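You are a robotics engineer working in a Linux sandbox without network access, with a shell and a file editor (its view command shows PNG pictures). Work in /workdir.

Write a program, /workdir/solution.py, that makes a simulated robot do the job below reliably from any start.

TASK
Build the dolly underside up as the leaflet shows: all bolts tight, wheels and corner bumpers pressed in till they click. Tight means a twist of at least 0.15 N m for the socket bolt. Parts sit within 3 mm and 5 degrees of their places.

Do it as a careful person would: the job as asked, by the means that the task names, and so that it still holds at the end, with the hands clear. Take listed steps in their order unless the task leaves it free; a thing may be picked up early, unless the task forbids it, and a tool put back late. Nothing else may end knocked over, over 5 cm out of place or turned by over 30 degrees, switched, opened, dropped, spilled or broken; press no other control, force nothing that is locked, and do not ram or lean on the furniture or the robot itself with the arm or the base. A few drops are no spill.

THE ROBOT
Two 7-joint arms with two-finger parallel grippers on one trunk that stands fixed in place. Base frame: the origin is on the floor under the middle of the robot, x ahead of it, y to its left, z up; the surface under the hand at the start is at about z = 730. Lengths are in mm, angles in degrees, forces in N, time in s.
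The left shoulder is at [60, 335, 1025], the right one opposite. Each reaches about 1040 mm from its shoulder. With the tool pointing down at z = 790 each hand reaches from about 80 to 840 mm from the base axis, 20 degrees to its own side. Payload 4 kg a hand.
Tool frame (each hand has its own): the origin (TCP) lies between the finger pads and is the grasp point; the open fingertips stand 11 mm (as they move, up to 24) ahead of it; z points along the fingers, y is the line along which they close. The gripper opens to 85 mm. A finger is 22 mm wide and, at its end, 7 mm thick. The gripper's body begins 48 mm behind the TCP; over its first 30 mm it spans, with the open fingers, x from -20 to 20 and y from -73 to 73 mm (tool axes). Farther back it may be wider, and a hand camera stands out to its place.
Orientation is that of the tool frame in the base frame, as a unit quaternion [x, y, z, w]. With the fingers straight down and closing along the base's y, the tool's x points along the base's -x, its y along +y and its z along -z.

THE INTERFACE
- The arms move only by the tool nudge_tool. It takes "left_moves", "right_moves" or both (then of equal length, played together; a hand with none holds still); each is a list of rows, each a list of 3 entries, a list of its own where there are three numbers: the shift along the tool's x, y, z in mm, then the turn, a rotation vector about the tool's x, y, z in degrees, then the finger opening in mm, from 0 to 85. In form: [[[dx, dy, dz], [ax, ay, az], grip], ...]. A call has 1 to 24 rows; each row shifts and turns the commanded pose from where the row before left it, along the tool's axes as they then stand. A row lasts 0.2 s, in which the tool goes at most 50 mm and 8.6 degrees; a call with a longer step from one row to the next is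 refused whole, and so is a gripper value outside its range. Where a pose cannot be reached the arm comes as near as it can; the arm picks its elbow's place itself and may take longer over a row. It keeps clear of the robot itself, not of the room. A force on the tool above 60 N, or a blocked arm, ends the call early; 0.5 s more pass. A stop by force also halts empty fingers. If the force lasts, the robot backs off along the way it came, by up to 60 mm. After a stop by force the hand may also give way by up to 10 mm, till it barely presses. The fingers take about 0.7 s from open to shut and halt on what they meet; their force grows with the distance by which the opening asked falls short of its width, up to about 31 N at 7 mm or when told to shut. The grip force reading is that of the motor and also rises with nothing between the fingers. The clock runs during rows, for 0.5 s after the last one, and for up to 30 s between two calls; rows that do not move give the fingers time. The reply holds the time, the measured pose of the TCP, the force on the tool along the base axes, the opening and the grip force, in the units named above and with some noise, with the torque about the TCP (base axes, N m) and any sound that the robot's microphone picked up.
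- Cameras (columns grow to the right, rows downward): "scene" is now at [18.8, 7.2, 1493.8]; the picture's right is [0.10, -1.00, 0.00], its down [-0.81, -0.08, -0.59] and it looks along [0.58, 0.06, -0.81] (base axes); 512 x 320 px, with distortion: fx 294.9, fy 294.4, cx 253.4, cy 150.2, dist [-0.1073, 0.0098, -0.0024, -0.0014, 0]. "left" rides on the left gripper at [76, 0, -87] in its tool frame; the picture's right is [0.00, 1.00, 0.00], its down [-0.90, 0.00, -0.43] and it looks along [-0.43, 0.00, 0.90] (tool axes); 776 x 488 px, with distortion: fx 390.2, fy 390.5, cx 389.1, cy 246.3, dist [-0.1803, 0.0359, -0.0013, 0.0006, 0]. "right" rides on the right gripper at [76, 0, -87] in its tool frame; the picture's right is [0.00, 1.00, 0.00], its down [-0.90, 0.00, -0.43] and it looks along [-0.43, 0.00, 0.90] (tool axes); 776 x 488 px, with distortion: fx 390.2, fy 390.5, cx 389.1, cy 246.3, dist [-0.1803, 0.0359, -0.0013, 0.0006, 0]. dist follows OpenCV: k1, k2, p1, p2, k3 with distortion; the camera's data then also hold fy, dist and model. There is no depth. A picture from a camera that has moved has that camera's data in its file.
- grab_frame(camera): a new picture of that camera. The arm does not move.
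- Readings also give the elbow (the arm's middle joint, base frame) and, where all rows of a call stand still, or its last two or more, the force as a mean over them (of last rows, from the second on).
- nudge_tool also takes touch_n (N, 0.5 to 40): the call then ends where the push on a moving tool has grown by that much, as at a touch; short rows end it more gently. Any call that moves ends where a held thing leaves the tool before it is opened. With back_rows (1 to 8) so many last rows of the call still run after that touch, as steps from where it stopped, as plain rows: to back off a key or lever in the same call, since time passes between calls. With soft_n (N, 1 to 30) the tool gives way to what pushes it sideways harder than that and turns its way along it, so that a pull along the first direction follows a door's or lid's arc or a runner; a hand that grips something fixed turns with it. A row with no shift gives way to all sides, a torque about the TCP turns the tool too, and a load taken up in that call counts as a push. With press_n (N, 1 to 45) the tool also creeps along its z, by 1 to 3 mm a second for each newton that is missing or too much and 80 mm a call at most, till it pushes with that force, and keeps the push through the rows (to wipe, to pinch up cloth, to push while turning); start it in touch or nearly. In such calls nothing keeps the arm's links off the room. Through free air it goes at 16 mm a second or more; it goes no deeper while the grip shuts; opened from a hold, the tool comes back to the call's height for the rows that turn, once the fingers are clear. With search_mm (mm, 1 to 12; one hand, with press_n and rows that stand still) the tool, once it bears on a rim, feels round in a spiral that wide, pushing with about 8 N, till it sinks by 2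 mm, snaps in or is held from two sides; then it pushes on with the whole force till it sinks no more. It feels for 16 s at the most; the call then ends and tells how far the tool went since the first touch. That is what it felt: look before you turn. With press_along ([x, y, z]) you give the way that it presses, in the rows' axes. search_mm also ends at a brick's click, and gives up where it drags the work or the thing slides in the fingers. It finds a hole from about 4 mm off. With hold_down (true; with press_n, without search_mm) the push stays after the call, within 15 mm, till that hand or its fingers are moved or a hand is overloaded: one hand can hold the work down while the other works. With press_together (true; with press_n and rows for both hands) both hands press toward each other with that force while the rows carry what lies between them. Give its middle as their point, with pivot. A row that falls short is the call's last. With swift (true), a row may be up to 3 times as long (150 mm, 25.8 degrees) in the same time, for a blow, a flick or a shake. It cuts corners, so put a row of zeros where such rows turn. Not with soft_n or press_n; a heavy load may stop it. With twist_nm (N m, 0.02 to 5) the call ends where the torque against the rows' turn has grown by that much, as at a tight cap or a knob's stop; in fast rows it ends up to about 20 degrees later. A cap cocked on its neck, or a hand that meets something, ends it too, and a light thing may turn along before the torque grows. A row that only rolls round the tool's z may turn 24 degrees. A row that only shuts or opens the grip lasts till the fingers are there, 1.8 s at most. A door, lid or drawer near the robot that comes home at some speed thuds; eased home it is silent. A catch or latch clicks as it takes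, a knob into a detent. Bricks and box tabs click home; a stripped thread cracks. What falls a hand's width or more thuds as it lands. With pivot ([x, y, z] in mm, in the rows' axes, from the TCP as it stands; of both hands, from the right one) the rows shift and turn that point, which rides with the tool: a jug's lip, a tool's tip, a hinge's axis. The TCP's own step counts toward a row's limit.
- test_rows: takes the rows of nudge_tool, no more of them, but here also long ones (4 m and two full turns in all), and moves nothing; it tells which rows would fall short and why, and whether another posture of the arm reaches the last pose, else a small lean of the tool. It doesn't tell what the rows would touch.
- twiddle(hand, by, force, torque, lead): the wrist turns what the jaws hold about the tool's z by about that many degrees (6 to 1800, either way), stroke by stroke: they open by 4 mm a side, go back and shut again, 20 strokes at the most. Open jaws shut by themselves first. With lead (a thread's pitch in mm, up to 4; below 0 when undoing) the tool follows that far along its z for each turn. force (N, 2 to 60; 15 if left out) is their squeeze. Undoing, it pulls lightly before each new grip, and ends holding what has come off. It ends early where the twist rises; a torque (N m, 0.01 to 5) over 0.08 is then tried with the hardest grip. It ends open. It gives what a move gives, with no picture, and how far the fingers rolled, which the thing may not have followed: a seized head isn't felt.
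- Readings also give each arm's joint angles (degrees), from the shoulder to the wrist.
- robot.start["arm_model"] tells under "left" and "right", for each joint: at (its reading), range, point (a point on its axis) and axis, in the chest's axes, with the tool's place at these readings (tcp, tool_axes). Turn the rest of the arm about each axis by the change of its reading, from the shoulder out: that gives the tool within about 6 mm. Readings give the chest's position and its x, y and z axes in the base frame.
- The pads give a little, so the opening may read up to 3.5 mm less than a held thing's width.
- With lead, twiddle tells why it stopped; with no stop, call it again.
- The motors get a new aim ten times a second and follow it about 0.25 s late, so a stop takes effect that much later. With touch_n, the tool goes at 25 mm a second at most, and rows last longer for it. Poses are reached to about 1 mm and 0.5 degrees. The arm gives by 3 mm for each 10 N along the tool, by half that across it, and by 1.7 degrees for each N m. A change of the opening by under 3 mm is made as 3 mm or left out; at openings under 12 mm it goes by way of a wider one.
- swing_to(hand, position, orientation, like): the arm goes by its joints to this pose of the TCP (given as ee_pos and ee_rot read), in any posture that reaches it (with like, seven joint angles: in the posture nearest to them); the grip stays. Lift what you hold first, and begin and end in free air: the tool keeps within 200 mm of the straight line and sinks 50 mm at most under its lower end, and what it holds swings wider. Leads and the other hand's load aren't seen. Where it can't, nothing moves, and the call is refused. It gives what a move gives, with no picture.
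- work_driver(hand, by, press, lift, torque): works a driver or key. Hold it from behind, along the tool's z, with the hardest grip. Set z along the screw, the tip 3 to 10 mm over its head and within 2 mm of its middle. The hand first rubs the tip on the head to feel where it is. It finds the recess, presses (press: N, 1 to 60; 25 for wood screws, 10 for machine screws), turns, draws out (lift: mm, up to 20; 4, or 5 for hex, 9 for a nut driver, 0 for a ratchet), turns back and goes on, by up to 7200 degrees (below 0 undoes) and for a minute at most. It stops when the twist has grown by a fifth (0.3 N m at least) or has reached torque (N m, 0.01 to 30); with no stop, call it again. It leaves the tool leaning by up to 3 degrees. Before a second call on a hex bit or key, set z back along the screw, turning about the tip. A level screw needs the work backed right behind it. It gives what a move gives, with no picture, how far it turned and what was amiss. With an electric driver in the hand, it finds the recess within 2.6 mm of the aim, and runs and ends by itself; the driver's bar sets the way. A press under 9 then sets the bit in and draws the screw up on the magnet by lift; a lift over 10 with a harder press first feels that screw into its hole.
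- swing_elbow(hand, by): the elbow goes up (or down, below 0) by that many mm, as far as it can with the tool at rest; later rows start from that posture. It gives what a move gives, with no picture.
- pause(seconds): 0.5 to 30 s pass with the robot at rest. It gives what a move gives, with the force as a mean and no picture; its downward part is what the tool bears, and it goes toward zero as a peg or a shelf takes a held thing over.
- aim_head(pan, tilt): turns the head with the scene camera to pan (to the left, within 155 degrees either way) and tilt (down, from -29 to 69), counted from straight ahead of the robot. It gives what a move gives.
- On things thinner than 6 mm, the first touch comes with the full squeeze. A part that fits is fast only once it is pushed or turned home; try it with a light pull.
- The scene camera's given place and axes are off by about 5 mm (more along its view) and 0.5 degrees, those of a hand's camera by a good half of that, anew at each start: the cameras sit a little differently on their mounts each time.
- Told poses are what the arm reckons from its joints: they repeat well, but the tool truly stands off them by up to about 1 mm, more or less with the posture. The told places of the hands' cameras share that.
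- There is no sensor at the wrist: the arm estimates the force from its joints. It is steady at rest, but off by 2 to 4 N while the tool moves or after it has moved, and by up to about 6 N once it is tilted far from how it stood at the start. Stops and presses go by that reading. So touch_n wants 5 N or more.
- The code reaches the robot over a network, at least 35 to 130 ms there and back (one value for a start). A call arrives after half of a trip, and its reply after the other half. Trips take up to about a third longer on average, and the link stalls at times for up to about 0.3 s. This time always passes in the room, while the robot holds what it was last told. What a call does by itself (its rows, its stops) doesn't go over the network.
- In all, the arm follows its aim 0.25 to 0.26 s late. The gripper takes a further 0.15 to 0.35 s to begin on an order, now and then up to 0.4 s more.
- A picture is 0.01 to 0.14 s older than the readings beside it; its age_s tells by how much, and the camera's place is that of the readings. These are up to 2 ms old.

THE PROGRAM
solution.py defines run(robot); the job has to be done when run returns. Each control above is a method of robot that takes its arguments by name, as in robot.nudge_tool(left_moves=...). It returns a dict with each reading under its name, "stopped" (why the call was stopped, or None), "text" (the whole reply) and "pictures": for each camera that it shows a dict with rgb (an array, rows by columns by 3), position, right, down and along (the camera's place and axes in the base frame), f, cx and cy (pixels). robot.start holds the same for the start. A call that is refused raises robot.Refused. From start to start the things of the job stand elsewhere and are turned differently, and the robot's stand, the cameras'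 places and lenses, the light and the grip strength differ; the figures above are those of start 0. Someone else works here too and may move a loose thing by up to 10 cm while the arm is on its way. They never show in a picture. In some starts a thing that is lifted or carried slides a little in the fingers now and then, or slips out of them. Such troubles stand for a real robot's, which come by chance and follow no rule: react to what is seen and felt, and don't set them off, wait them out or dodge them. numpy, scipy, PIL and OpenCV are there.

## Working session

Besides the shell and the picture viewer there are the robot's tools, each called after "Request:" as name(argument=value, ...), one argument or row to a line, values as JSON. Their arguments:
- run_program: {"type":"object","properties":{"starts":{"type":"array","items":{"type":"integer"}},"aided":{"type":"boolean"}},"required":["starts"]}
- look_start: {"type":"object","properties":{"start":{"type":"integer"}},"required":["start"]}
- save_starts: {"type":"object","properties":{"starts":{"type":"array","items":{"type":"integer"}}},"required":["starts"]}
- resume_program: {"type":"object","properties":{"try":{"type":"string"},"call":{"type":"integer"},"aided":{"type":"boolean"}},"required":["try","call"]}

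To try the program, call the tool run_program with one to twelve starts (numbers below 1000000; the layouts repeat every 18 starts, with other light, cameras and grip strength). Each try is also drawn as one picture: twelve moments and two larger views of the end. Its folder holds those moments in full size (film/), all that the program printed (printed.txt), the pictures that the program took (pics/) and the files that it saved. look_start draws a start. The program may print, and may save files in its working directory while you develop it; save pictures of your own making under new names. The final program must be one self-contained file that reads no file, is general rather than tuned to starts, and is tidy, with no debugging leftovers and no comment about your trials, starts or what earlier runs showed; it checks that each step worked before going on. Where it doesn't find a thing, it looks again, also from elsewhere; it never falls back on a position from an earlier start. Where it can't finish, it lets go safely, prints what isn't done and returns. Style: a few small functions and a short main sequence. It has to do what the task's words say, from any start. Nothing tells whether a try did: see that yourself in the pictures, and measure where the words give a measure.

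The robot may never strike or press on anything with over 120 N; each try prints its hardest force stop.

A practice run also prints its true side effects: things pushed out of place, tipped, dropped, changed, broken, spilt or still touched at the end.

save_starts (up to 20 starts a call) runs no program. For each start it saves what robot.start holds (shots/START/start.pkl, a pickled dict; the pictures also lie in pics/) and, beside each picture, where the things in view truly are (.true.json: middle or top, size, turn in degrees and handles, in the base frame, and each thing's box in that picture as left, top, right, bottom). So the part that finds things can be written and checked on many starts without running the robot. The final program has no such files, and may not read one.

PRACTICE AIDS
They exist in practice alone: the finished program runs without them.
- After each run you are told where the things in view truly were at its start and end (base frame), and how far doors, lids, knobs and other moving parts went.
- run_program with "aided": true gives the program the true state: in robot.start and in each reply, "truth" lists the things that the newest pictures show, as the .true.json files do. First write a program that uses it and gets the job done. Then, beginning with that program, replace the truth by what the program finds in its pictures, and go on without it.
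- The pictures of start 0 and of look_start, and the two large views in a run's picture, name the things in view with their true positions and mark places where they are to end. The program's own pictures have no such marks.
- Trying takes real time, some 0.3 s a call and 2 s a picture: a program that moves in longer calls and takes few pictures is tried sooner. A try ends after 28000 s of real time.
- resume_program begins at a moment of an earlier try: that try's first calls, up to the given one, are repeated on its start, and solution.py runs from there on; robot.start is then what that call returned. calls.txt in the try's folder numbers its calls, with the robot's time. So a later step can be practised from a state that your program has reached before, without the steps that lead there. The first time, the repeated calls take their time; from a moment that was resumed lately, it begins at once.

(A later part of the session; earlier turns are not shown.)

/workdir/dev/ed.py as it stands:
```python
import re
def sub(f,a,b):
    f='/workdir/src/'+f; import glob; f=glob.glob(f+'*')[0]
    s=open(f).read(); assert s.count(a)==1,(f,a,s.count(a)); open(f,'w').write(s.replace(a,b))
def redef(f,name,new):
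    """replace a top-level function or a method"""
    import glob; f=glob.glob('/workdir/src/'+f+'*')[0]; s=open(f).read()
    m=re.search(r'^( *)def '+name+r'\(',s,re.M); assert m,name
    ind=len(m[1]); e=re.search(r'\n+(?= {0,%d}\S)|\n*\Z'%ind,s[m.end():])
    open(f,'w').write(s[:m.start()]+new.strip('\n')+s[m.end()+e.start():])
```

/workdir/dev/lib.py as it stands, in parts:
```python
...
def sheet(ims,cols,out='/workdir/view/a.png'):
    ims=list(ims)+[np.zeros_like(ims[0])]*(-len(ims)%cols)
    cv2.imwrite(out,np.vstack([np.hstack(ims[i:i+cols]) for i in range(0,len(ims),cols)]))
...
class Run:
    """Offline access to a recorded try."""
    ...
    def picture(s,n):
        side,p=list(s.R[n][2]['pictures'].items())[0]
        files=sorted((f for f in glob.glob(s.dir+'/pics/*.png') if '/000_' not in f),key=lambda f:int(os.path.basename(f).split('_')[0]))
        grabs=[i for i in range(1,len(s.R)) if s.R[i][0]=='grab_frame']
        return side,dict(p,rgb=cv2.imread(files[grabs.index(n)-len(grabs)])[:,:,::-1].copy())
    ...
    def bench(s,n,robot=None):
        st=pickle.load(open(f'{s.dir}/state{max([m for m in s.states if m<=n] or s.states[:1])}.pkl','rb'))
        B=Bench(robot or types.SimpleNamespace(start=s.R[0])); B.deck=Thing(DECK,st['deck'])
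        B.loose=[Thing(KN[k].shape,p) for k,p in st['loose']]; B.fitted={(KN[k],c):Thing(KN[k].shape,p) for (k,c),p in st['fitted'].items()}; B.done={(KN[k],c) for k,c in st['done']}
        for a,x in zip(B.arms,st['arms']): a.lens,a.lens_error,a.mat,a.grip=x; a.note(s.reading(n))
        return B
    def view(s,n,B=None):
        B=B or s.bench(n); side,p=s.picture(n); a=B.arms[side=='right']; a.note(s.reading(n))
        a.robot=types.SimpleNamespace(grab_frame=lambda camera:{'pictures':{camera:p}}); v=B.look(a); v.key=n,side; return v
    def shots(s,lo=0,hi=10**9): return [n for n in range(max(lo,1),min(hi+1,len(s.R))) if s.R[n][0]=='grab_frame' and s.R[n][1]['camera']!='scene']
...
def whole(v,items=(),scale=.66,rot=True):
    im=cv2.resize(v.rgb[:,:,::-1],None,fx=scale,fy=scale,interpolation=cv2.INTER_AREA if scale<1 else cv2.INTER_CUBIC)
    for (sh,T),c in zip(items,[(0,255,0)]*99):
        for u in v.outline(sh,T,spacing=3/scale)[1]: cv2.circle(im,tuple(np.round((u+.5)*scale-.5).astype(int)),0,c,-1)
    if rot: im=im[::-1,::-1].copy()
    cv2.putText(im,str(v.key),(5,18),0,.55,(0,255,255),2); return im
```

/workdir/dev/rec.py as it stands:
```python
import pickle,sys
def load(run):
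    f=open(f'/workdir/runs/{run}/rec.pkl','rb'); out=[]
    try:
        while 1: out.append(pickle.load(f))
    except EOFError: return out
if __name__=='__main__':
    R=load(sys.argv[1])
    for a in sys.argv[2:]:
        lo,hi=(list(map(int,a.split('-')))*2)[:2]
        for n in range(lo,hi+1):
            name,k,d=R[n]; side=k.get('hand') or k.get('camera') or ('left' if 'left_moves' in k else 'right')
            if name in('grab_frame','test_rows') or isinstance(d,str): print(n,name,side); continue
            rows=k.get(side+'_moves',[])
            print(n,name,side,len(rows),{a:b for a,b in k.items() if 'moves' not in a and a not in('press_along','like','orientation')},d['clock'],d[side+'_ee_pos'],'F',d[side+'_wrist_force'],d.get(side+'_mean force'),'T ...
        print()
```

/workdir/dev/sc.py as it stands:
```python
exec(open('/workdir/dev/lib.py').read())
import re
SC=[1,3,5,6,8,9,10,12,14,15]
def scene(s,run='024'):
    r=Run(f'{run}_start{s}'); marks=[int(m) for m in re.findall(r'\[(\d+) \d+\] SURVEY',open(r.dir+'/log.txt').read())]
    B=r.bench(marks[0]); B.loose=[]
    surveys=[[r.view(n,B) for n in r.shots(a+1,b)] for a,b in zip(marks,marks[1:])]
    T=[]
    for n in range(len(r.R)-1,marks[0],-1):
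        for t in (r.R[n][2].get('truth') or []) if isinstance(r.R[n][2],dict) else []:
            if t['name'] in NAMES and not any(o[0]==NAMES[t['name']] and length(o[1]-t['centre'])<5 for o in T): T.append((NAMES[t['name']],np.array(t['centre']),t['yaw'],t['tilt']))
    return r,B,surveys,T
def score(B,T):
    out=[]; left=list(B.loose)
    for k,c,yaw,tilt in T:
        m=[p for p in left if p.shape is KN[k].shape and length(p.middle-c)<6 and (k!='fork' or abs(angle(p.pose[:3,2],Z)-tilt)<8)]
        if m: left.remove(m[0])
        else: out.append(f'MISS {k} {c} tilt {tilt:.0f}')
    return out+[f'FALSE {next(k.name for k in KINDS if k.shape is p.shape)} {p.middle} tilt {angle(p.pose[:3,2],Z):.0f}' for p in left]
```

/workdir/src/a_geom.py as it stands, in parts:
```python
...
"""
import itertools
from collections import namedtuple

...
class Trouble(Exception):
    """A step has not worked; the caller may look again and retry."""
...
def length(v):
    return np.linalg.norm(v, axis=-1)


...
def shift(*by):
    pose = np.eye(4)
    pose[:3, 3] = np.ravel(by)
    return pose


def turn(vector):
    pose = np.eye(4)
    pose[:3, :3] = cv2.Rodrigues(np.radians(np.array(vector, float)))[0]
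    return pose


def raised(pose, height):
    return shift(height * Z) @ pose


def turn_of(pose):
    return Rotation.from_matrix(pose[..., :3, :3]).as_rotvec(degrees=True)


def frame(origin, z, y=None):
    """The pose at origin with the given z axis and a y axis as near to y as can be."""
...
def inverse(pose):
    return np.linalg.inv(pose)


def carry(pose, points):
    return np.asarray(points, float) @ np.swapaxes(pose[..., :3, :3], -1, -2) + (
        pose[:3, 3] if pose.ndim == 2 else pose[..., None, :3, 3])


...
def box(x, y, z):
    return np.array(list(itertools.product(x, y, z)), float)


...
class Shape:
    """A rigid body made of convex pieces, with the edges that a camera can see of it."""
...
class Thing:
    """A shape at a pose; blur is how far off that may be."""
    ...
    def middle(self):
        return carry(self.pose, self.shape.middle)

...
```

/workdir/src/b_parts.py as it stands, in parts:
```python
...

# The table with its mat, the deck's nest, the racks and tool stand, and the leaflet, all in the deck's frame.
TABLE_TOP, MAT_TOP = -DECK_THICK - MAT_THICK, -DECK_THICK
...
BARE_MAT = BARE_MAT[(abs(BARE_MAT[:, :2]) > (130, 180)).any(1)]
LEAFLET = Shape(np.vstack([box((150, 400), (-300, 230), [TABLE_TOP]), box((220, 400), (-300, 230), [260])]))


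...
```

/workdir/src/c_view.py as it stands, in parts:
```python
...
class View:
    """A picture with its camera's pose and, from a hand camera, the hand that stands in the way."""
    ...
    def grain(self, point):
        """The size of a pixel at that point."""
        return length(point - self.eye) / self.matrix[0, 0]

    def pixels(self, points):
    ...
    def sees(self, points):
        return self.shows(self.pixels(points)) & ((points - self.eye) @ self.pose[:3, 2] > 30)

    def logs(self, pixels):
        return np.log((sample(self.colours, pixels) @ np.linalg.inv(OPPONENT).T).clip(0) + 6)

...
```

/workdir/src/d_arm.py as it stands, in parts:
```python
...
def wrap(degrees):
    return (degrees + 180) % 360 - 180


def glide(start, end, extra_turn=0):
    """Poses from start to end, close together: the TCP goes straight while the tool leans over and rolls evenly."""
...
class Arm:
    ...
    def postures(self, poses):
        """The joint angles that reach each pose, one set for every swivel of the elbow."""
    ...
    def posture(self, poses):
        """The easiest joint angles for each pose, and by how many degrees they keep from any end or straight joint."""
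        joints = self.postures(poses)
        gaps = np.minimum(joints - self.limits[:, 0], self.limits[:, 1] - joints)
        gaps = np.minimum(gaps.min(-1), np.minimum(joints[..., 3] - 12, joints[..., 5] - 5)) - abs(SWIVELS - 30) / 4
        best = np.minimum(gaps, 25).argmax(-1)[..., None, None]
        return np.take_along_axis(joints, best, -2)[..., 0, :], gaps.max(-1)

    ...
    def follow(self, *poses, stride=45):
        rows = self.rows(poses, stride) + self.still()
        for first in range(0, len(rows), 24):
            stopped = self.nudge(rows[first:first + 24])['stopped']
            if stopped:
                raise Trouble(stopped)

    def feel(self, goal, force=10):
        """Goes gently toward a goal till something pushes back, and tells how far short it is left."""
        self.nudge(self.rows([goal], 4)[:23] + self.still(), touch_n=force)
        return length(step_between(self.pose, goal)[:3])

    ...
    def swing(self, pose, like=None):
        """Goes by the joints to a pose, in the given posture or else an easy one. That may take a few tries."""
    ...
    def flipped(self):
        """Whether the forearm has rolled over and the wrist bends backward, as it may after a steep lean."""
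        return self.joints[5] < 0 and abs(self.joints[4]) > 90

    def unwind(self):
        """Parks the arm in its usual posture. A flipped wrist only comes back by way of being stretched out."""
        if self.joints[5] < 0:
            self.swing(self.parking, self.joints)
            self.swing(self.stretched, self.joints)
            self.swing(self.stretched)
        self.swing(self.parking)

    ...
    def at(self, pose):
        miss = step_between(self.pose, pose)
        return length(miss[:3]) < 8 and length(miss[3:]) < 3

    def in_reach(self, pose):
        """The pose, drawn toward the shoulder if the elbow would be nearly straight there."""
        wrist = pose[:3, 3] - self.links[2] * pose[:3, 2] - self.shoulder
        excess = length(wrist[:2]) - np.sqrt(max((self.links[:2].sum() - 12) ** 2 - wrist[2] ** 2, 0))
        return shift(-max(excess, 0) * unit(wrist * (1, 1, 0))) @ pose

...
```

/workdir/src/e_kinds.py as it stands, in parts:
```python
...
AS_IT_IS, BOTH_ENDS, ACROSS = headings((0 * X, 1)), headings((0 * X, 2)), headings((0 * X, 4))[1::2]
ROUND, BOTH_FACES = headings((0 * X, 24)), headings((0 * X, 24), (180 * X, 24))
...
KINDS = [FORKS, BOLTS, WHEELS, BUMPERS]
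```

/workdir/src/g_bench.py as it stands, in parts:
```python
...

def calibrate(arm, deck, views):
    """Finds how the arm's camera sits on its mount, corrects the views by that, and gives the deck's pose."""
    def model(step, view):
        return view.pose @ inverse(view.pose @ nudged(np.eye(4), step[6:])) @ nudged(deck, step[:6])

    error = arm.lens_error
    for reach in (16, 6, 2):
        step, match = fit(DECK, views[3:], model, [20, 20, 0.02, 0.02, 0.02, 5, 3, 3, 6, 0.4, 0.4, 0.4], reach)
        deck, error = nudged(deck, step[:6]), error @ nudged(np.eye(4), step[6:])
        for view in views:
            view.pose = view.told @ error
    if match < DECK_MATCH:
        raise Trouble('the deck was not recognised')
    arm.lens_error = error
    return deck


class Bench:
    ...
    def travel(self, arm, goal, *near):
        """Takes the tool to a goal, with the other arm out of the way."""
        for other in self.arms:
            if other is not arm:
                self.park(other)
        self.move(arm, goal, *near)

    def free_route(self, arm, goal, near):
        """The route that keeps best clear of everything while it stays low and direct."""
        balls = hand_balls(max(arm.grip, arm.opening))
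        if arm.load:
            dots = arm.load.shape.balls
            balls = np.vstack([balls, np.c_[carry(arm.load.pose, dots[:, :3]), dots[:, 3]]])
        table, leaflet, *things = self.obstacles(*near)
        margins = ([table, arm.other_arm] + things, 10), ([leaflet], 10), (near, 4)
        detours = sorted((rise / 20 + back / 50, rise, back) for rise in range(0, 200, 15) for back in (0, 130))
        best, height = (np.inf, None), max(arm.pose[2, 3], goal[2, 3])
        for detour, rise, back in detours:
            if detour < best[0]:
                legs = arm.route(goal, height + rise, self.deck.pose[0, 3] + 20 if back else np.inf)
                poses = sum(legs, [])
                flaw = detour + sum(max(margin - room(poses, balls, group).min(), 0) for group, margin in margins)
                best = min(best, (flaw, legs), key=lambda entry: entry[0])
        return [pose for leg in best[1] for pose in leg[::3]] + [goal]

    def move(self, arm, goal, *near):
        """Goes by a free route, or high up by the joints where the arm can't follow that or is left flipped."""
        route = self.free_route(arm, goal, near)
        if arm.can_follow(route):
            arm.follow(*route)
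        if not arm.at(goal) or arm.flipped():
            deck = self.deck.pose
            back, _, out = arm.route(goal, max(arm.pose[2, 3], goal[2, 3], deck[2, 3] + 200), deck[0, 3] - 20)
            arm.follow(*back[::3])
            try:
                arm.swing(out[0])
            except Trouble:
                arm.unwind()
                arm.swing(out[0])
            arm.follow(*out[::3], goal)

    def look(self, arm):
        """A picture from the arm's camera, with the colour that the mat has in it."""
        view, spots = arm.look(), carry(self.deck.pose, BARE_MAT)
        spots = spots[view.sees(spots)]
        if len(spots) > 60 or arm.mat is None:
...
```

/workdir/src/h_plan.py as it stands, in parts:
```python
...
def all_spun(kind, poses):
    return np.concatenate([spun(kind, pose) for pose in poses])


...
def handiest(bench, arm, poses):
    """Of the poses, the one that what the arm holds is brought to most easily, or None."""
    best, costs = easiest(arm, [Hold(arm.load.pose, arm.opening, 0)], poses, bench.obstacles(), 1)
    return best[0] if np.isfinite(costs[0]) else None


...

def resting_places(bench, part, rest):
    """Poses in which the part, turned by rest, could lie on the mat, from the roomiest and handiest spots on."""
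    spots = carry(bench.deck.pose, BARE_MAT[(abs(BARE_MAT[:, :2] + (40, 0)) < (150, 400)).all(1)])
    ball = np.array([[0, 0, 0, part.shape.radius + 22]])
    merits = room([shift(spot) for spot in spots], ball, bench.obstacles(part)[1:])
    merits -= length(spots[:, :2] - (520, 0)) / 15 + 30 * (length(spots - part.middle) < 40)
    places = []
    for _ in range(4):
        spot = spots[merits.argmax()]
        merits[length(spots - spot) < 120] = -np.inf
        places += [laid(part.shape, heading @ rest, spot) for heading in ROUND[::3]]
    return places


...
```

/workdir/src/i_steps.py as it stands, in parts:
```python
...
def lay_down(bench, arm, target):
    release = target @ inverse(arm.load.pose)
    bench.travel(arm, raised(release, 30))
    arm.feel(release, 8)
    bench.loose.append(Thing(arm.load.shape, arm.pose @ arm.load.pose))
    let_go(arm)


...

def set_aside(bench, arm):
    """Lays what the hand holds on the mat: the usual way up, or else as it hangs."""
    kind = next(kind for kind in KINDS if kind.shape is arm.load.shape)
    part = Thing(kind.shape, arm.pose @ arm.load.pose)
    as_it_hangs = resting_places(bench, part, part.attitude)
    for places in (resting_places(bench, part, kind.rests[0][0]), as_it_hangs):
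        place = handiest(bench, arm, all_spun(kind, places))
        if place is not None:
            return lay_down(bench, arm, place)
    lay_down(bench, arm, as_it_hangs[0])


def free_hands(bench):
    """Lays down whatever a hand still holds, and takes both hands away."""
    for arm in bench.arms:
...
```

```bash
cd /workdir && cat dev/sc3.py dev/pics.py dev/sw.py dev/lg.sh; ls runs 2>/dev/null | tail -30; df -h /workdir | tail -1
```

```text
exec(open('/workdir/dev/sc.py').read())
_s=search
def search(kind,count,*a):
    t=time.process_time(); f=_s(kind,count,*a); print(' ',kind.name[:2]+'!'*a[-1],' '.join(f'{s:.2f}' for s,_ in f),f'{time.process_time()-t:.0f}s',end=';'); return f
for run in sys.argv[1:]:
    r=Run(run); n=r.states[0]; B=r.bench(n); old=B.loose; B.fitted={}; V=[r.view(i,B) for i in r.shots(4,n)]
    print(run,end=''); ok=B.find_parts(V)
    print(ok,[p.middle for p in B.loose if min(length(p.middle-o.middle) for o in old)>3],flush=True)
# pics.py run lo hi [scale]: the hand pictures of a try with the known things drawn in
exec(open('/workdir/dev/lib.py').read())
r=Run(sys.argv[1]); lo,hi=int(sys.argv[2]),int(sys.argv[3]); sc=float(sys.argv[4]) if len(sys.argv)>4 else .66
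B=r.bench(lo); sheet([whole(v,[(t.shape,t.pose) for t in B.parts()],sc) for v in r.views(lo,hi)],int(1600/776/sc+.01))
import sys; sys.path.insert(0,'/workdir/dev')
from rec import load
import numpy as np
def show(run,side,lo,hi):
    R=load(run); print(run)
    for m in range(lo,min(hi,len(R))):
        n,k,r=R[m]
        if isinstance(r,str): print(m,n,{a:np.round(b,1).tolist() for a,b in k.items() if a!='hand'},r)
        elif n=='test_rows':
            if 'every' not in r['text']: print(m,n,r['text'][:200])
        elif n!='grab_frame' and (side+'_moves' in k or k.get('hand')==side): print(m,n,len(k.get(side+'_moves',[])),{a:np.round(b).tolist() for a,b in k.items() if a in('like',)},r.get('clock'),r.get(side+'_ee_pos'),r.get(side+'_ee_rot'),r.get(side+'_joint angles'),r.get(side+'_grip_width'),r.get('stopped'))
if __name__=='__main__': show(sys.argv[1],sys.argv[2],int(sys.argv[3]),int(sys.argv[4]))
#!/bin/bash
# lg.sh RUN lo hi : filtered log between call numbers
awk -v lo=${2:-0} -v hi=${3:-99999} '{n=substr($1,2)+0; if ($1 !~ /^\[/ || (n>=lo && n<=hi)) print}' /workdir/runs/$1/log.txt | grep -vE "identify|> (pick|put_in|take_aim|examine|press_on|click_home|tighten)|< click_home|< take_aim" | sed -E 's/nudge_tool //; s/the (left|right) tool went since the first touch/went/; s/stopped in row [0-9]+ \((left|right) hand\)/stop/; s/  +/ /g; s/\[ /[/g' | cut -c1-${W:-200}
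025_start7
025_start8
026_start54
026_start55
026_start56
026_start57
026_start58
026_start59
026_start60
026_start61
026_start62
026_start63
026_start64
026_start65
027_start11
027_start2
027_start3
027_start4
028_start57
028_start66
028_start67
028_start68
028_start69
028_start70
028_start71
028_start72
028_start73
028_start74
028_start75
028_start76
/dev/vda        252G  9.8G   72G  13% /
```

```bash
cd /workdir && cat > /tmp/e1.py <<'EOF'
exec(open('/workdir/dev/ed.py').read())
redef('d','route','''
    def route(self, goal, height, farthest, rounding=0.5):
        """Three legs at a height: back to x = farthest, across with the roll that the wrist has room for, and out.

        Where it is unclear which way round that roll should go, a greater rounding favours the long way.
        """
        start, end = (raised(pose, height - pose[2, 3]) for pose in (self.pose, goal))
        first, last = (shift(min(farthest - pose[0, 3], 0) * X) @ pose for pose in (start, end))
        rolls = self.postures(glide(first, last))[:, 0, 6]
        missing = self.posture(goal)[0][6] - self.joints[6] - wrap(np.diff(rolls)).sum()
        turns = self.sign * np.sign(missing) * int(abs(missing) / 360 + rounding)
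        legs = glide(start, first), glide(first, last, 360 * turns), glide(last, end)
        return [[self.in_reach(pose) for pose in leg] for leg in legs]
''')
sub('g','def free_route(self, arm, goal, near):','def free_route(self, arm, goal, near, rounding):')
sub('g','self.deck.pose[0, 3] + 20 if back else np.inf)','self.deck.pose[0, 3] + 20 if back else np.inf, rounding)')
redef('g','move','''
    def move(self, arm, goal, *near):
        """Goes by a free route, or high up by the joints where the arm can't follow one or is left flipped.

        An arm that holds something can't turn its wrist back, and has to stay flipped till it has let go.
        """
        routes = (self.free_route(arm, goal, near, rounding) for rounding in (0.25, 0.75))
        arm.follow(*next(filter(arm.can_follow, routes), []))
        if not arm.at(goal) or (arm.flipped() and not arm.load):
            deck = self.deck.pose
            back, _, out = arm.route(goal, max(arm.pose[2, 3], goal[2, 3], deck[2, 3] + 200), deck[0, 3] - 20)
            arm.follow(*back[::3])
            try:
                arm.swing(out[0])
            except Trouble:
                if not arm.load:
                    arm.unwind()
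                arm.swing(out[0], arm.joints if arm.load else None)
            arm.follow(*out[::3], goal)
''')
sub('i','''    bench.travel(arm, raised(release, 30))
    arm.feel(release, 8)
''','''    bench.travel(arm, raised(release, 30))
    if not arm.at(raised(release, 30)):
        raise Trouble('the hand does not get over the place')
    arm.feel(release, 8)
''')
redef('i','set_aside','''
def set_aside(bench, arm):
    """Lays what the hand holds on the mat: the usual way up, or as it hangs, or else close by without turning it."""
    kind = next(kind for kind in KINDS if kind.shape is arm.load.shape)
    part = Thing(kind.shape, arm.pose @ arm.load.pose)
    places = [handiest(bench, arm, all_spun(kind, resting_places(bench, part, rest)))
              for rest in (kind.rests[0][0], part.attitude)]
    for place in places + resting_places(bench, part, part.attitude, part.middle[:2], AS_IT_IS):
        if arm.load and place is not None:
            with contextlib.suppress(Trouble):
                lay_down(bench, arm, place)
    if arm.load:
        raise Trouble(f'no place to lay the {kind.name} down')
''')
sub('a','import itertools\n','import contextlib\nimport itertools\n')
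sub('h','def resting_places(bench, part, rest):','def resting_places(bench, part, rest, hub=(520, 0), turns=ROUND[::3]):')
sub('h','could lie on the mat, from the roomiest and handiest spots on."""','could lie on the mat: on roomy spots near the hub first."""')
sub('h','length(spots[:, :2] - (520, 0)) / 15','length(spots[:, :2] - hub) / 15')
sub('h','for heading in ROUND[::3]]\n    return places','for heading in turns]\n    return places')
EOF
python /tmp/e1.py && cat > /tmp/l0.py <<'EOF'
exec(open('/workdir/dev/lib.py').read())
RUNS=[f'026_start{s}' for s in range(54,66)]+[f'028_start{s}' for s in range(66,72)]
ims=[]
for run in RUNS:
    r=Run(run); n=next(i for i in range(1,len(r.R)) if r.R[i][0]=='grab_frame'); v=View(r.picture(n)[1]); v.key=run
    ims.append(whole(v,scale=.78,rot=False))
sheet(ims,4)
EOF
python /tmp/l0.py
```

```text
(no output)
```

View /workdir/view/a.png

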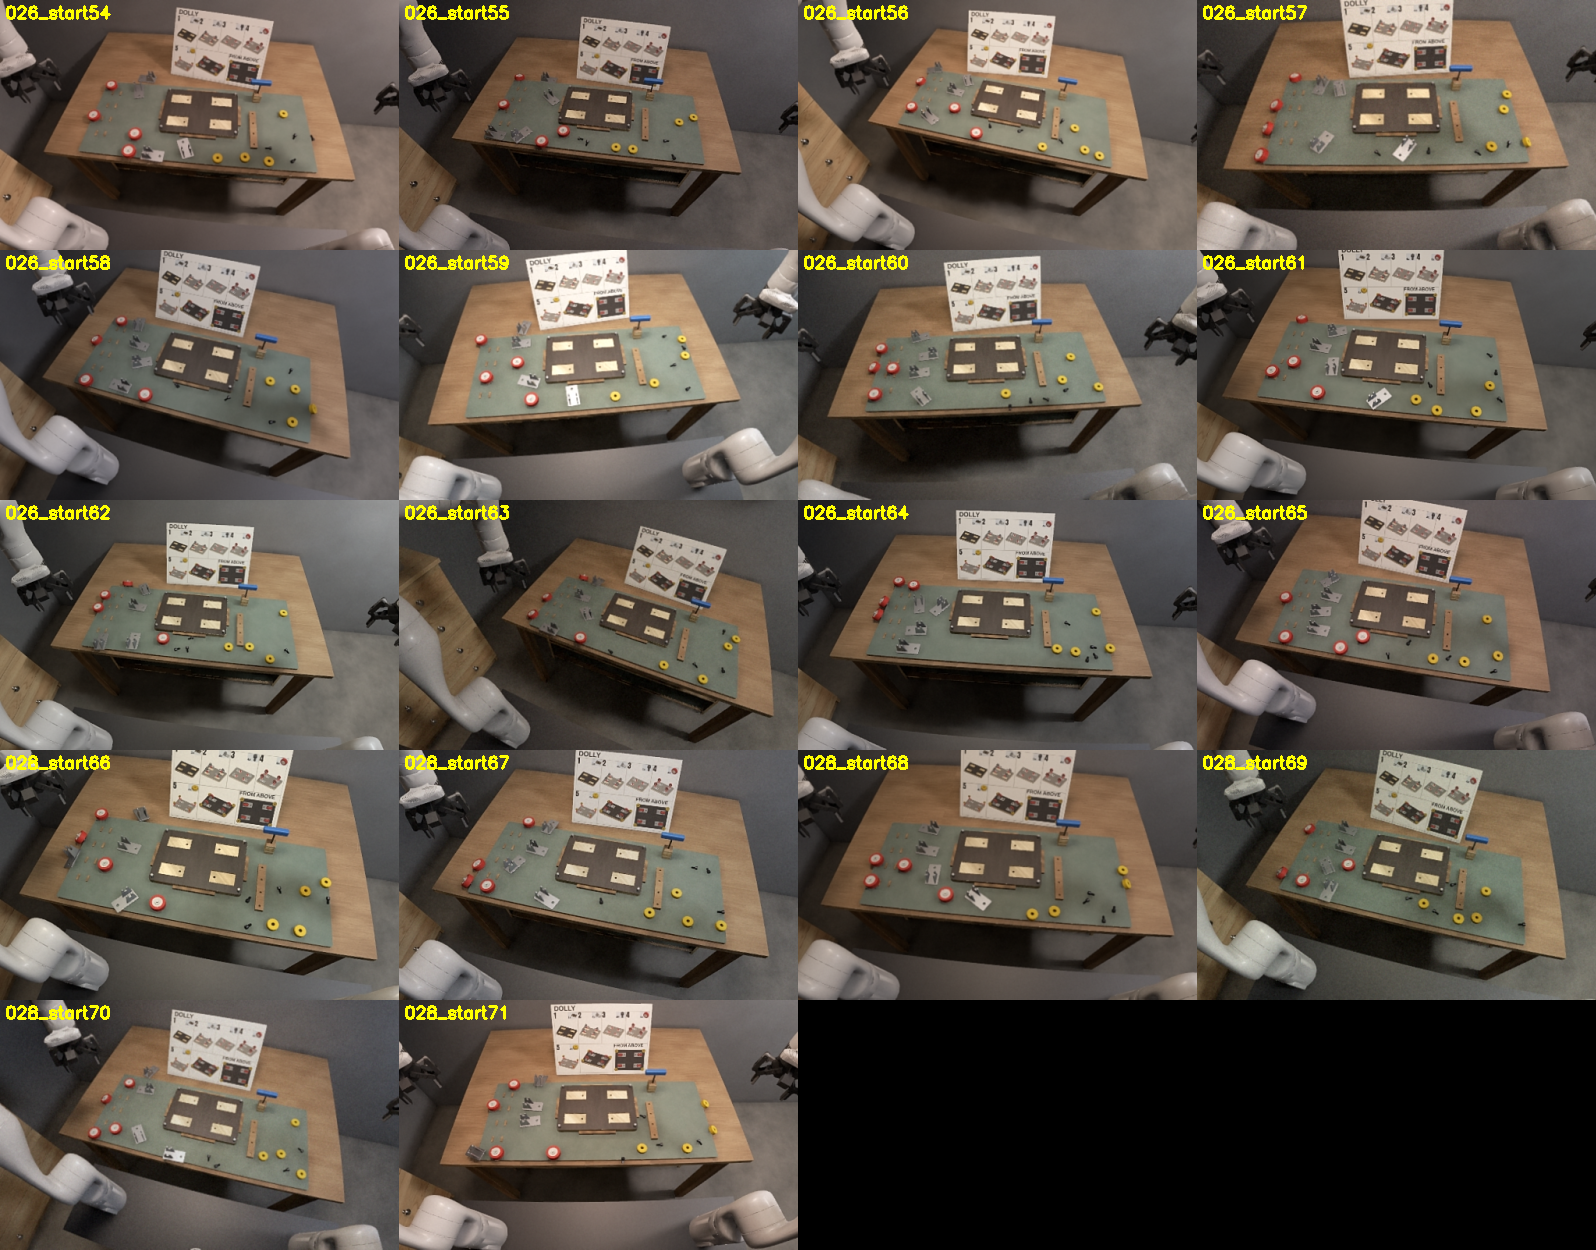

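```bash
cd /workdir && cat > /tmp/e2.py <<'EOF'
exec(open('/workdir/dev/ed.py').read())
sub('b',"# The table with its mat, the deck's nest, the racks and tool stand, and the leaflet, all in the deck's frame.","# The table with its mat, the deck's nest, the racks and the tool stand, all in the deck's frame.")
sub('b',"LEAFLET = Shape(np.vstack([box((150, 400), (-300, 230), [TABLE_TOP]), box((220, 400), (-300, 230), [260])]))\n",
"""
# The leaflet's sheet, and the room that is left to it and its stand; the origin is under the sheet's lower edge.
SHEET = Shape(carry(shift(4 * Z) @ turn(30 * Y), box((0, 1), (-210, 210), (0, 298))))
LEAFLET = Shape(np.vstack([box((-10, 200), (-216, 216), [0]), box((80, 200), (-216, 216), [280])]))
""")
sub('g','''def calibrate(arm, deck, views):''','''def find_leaflet(deck, head_view, views):
    """The leaflet's pose: the outline behind the deck that is lightest inside, as the other views correct it."""
    corners = SHEET.corners[[0, 1, 3, 2]]
    outline = np.linspace(corners, np.roll(corners, 1, 0), 25).reshape(-1, 3) - SHEET.middle
    places = box(range(150, 281, 10), range(-150, 151, 10), [TABLE_TOP])
    poses = np.array([deck @ shift(place) @ turn(yaw * Z) for place in places for yaw in range(-16, 17, 4)])
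    inner, outer = (head_view.logs(head_view.pixels(carry(poses, SHEET.middle + scale * outline)))[..., 2]
                    for scale in (0.96, 1.04))
    pose = poses[(inner - outer).clip(-0.5, 0.5).sum(1).argmax()]
    for slack, seen in ((12, [head_view]), (12, [head_view] + views), (4, views)):
        pose, _ = locate(SHEET, pose, seen, (slack, slack, 0.02, 0.02, 0.02, slack / 4))
    return pose


def calibrate(arm, deck, views):''')
EOF
python /tmp/e2.py && cat > /tmp/l1.py <<'EOF'
exec(open('/workdir/dev/lib.py').read())
RUNS=sys.argv[1:] or [f'026_start{s}' for s in range(54,66)]+[f'028_start{s}' for s in range(66,72)]
ims=[]
_l=locate
def locate(sh,pose,*a,**k):
    p,m=_l(sh,pose,*a,**k); q=inverse(B.deck.pose)@p
    if not first: q0=inverse(B.deck.pose)@pose; print(q0[:2,3].round(0),turn_of(q0)[2].round(1),end=' > '); first.append(1)
    print(q[:2,3].round(1),turn_of(q)[2].round(1),f'{m:.2f}',end=' > '); return p,m
for run in RUNS:
    first=[]
    r=Run(run); n=next(i for i in range(1,len(r.R)) if r.R[i][0]=='grab_frame'); v=View(r.picture(n)[1]); v.key=run
    B=r.bench(r.states[0]); V=[r.view(i,B) for i in r.shots(4,r.states[0])][:16]
    print(run,end=' '); t=time.time(); p=find_leaflet(B.deck.pose,v,V); print(f'{time.time()-t:.1f}s',flush=True)
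    ims.append(whole(v,[(SHEET,p)],scale=.78,rot=False)[:150])
sheet(ims,4)
EOF
python /tmp/l1.py
```

```text
026_start54 [200. -40.] -8.0 > [202.  -41.4] -9.2 0.82 > [200.3 -43.6] -8.8 0.54 > [200.2 -44. ] -8.8 0.52 > 0.5s
026_start55 [200. -70.] -4.0 > [196.7 -69.7] -4.0 0.66 > [189.9 -66.3] -6.9 0.30 > [187.8 -66.5] -6.5 0.29 > 0.4s
026_start56 [210.  70.] 4.0 > [211.1  63.8] 6.4 0.55 > [206.7  60.4] 7.0 0.43 > [207.3  53.4] 7.0 0.51 > 0.4s
026_start57 [190. -20.] 4.0 > [192.6 -21.8] 4.4 0.66 > [184.1 -22.7] 3.1 0.30 > [181.  -22.3] 2.3 0.29 > 0.4s
026_start58 [190.  70.] -4.0 > [195.2  63.8] -0.3 0.49 > [191.7  57.9] -2.3 0.60 > [191.7  57.9] -2.3 0.65 > 0.4s
026_start59 [200. -10.] 4.0 > [204.   -9.8] 6.1 0.78 > [201.  -19.5] 6.3 0.68 > [201.  -19.5] 6.3 0.72 > 0.4s
026_start60 [200. -50.] 4.0 > [197.8 -49.9] 5.6 0.58 > [198.8 -52.3] 5.8 0.53 > [198.8 -52.3] 5.8 0.54 > 0.4s
026_start61 [210.  10.] 4.0 > [213.8   6. ] 6.3 0.59 > [209.    0.4] 6.2 0.66 > [208.9   0.4] 6.2 0.70 > 0.3s
026_start62 [210. -40.] 0.0 > [211.7 -46.2] 1.2 0.76 > [208.2 -44.2] 1.6 0.60 > [208.2 -44.1] 1.6 0.62 > 0.4s
026_start63 [210. -70.] -4.0 > [210.6 -70.2] -5.6 0.66 > [206.8 -66.2] -4.6 0.62 > [206.8 -66.2] -4.6 0.64 > 0.4s
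026_start64 [200. -30.] -0.0 > [204.2 -26.9] 0.4 0.77 > [205.8 -35.1] 1.1 0.55 > [205.7 -35.1] 1.1 0.57 > 0.4s
026_start65 [200.   0.] -8.0 > [199.1  -5.1] -7.1 0.83 > [200.1  -1.9] -6.7 0.62 > [200.   -1.9] -6.7 0.64 > 0.3s
028_start66 [200. -50.] 0.0 > [203.  -53.7] 0.0 0.73 > [197.6 -47.2] -0.0 0.60 > [197.5 -47.3] -0.0 0.64 > 0.4s
028_start67 [210. -10.] 0.0 > [213.5 -19.1] 2.0 0.80 > [215.5 -13.3] 2.6 0.57 > [215.5 -13.2] 2.6 0.58 > 0.3s
028_start68 [200. -40.] -4.0 > [195.7 -39.8] -4.1 0.90 > [195.1 -41.1] -3.9 0.49 > [195.1 -41.2] -3.9 0.47 > 0.4s
028_start69 [190.  10.] -8.0 > [187.    9.1] -8.5 0.81 > [190.6  16.2] -8.2 0.64 > [190.6  16.1] -8.2 0.66 > 0.3s
028_start70 [190.  40.] -0.0 > [191.4  42.2] -1.2 0.92 > [197.8  41.8] -1.3 0.55 > [197.9  41.6] -1.3 0.57 > 0.4s
028_start71 [190. -30.] -0.0 > [185.8 -33.3] 0.3 0.83 > [196.1 -25.4] 0.0 0.60 > [196.1 -25.4] 0.0 0.63 > 0.4s
```

View /workdir/view/a.png

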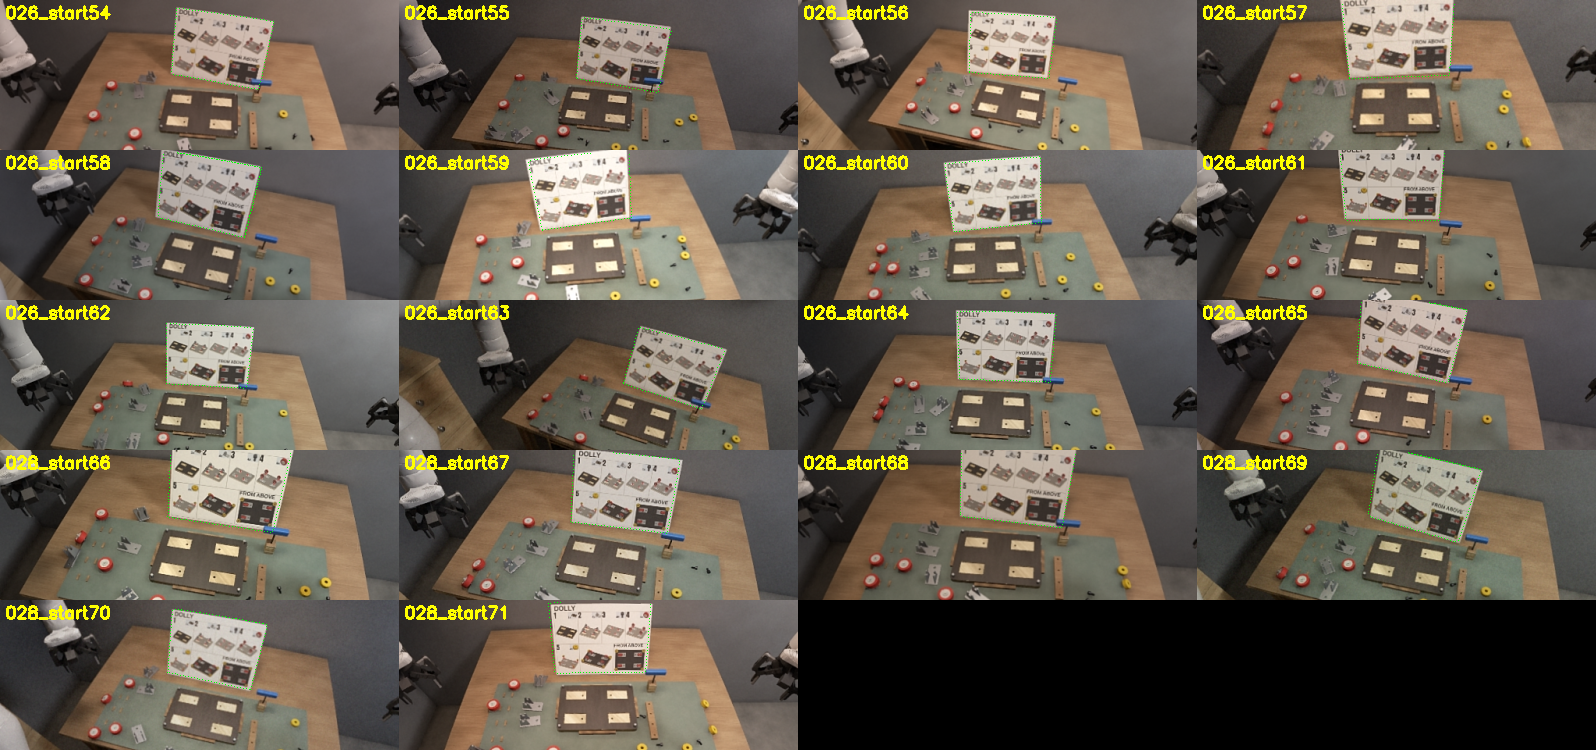

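```bash
cd /workdir && cat > /tmp/e3.py <<'EOF'
exec(open('/workdir/dev/ed.py').read())
redef('g','find_leaflet','''
def find_leaflet(deck, head_view, hand_views):
    """The leaflet's pose: where, behind the deck, its outline is most clearly lighter inside than outside."""
    corners = SHEET[[0, 1, 3, 2]]
    outline = np.linspace(corners, np.roll(corners, 1, 0), 25).reshape(-1, 3)
    pose, inward = deck @ shift(215, 0, TABLE_TOP), (corners.mean(0) - outline) / 250
    for views, step, counts in (([head_view], 10, (6, 16, 5)), (hand_views, 4, (5, 5, 2)), (hand_views, 2, (2, 2, 2))):
        offsets = step * box(*[range(-count, count + 1) for count in counts])
        poses, contrast = np.array([pose @ shift(x, y, 0) @ turn(yaw / 3 * Z) for x, y, yaw in offsets]), 0
        for view in views:
            inner, outer = (carry(poses, outline + side * step * inward) for side in (1, -1))
            lighter = (view.logs(view.pixels(inner)) - view.logs(view.pixels(outer)))[..., 2]
            contrast += (lighter.clip(-0.5, 0.5) * view.sees(inner) * view.sees(outer)).sum(1)
        pose = poses[contrast.argmax()]
    return pose
''')
sub('b',"SHEET = Shape(carry(shift(4 * Z) @ turn(30 * Y), box((0, 1), (-210, 210), (0, 298))))","SHEET = carry(shift(4 * Z) @ turn(30 * Y), box([0], (-210, 210), (0, 298)))")
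EOF
python /tmp/e3.py && cat > /tmp/l1.py <<'EOF'
exec(open('/workdir/dev/lib.py').read())
RUNS=sys.argv[1:] or [f'026_start{s}' for s in range(54,66)]+[f'028_start{s}' for s in range(66,72)]
ims=[]; SH=Shape(np.vstack([SHEET,SHEET+(.5,0,-.3)]))
for run in RUNS:
    r=Run(run); n=next(i for i in range(1,len(r.R)) if r.R[i][0]=='grab_frame'); v=View(r.picture(n)[1]); v.key=run
    B=r.bench(r.states[0]); V=[r.view(i,B) for i in r.shots(4,r.states[0])][:16]
    print(run,end=' '); t=time.time(); p=find_leaflet(B.deck.pose,v,V); q=inverse(B.deck.pose)@p
    print(q[:2,3].round(1),turn_of(q)[2].round(1),f'{time.time()-t:.1f}s',flush=True)
    pts=carry(p,np.linspace(SHEET[0],SHEET[2],20))
    for half in (V[:8],V[8:]):
        w=max(half,key=lambda w:w.sees(pts).sum()); w.key=run[-2:]; ims.append(whole(w,[(SH,p)],scale=.34))
sheet(ims,6)
EOF
python /tmp/l1.py
```

```text
026_start54 [200.1 -45.2] -8.7 0.5s
026_start55 [186.6 -75.5] -4.7 0.5s
026_start56 [207.8  53.1] 6.7 0.5s
026_start57 [176.9 -19. ] 3.3 0.5s
026_start58 [194.3  58. ] -2.0 0.4s
026_start59 [200.  -18.6] 6.0 0.4s
026_start60 [198.4 -62.8] 6.0 0.4s
026_start61 [209.5  -0.2] 6.0 0.4s
026_start62 [209. -44.] 1.3 0.4s
026_start63 [209.5 -65.3] -4.7 0.5s
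026_start64 [207. -34.] 1.3 0.4s
026_start65 [199.9  -2.5] -6.7 0.5s
028_start66 [197. -48.] 0.0 0.5s
028_start67 [215.7 -32. ] 2.7 0.5s
028_start68 [195.5 -32. ] -4.0 0.5s
028_start69 [193.6  15. ] -8.0 0.5s
028_start70 [201.  30.] -1.3 0.5s
028_start71 [199. -26.] -0.0 0.5s
```

View /workdir/view/a.png

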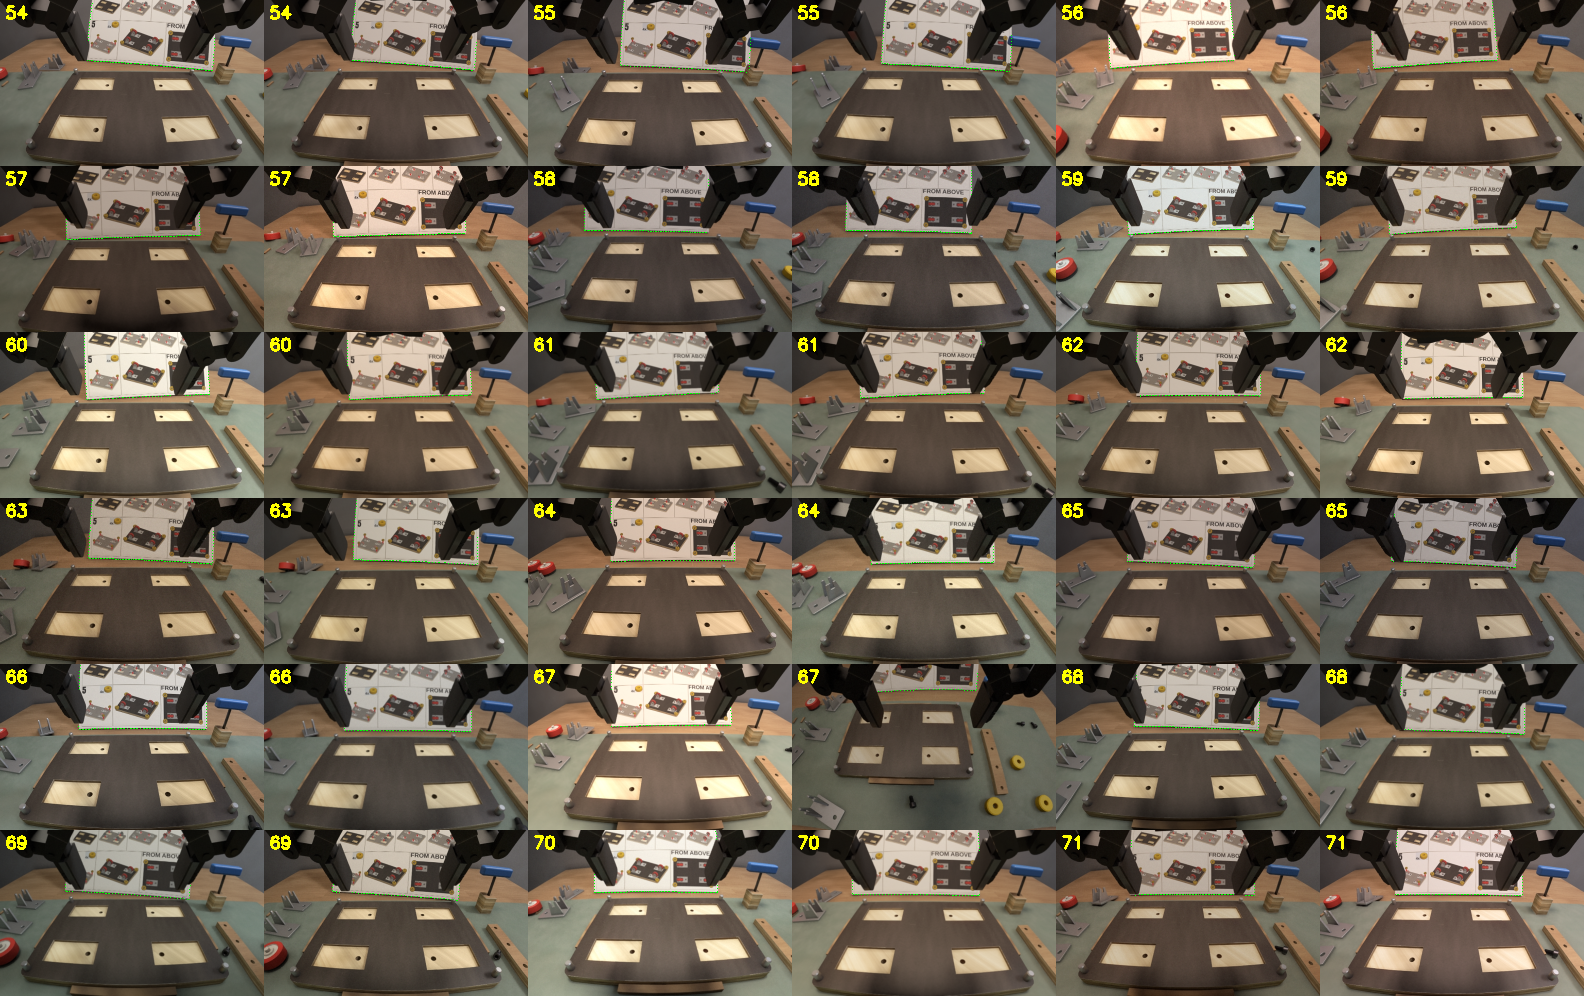

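```bash
cd /workdir && cat > /tmp/l2.py <<'EOF'
exec(open('/workdir/dev/lib.py').read())
ims=[]; SH=Shape(np.vstack([SHEET,SHEET+(.5,0,-.3)]))
for run in sys.argv[1:]:
    r=Run(run); n=next(i for i in range(1,len(r.R)) if r.R[i][0]=='grab_frame'); v=View(r.picture(n)[1]); v.key=run
    B=r.bench(r.states[0]); V=[r.view(i,B) for i in r.shots(4,r.states[0])][:16]
    p=find_leaflet(B.deck.pose,v,V)
    for c in (SHEET[2],SHEET[0]):
        pt=carry(p,c); ws=sorted([w for w in V if w.sees(pt)],key=lambda w:w.grain(pt))
        for w in (ws[0],ws[-1]):
            im=whole(w,[(SH,p)],scale=3,rot=False); u=(w.pixels(pt)*3).astype(int); im=np.pad(im,((200,200),(200,200),(0,0)))[u[1]+50:u[1]+350,u[0]:u[0]+400][::-1,::-1].copy()
            cv2.putText(im,run[-2:]+str(w.key),(5,18),0,.55,(0,255,255),2); ims.append(im)
sheet(ims,4)
EOF
python /tmp/l2.py 028_start67 028_start70 026_start57 026_start55
```

```text
(no output)
```

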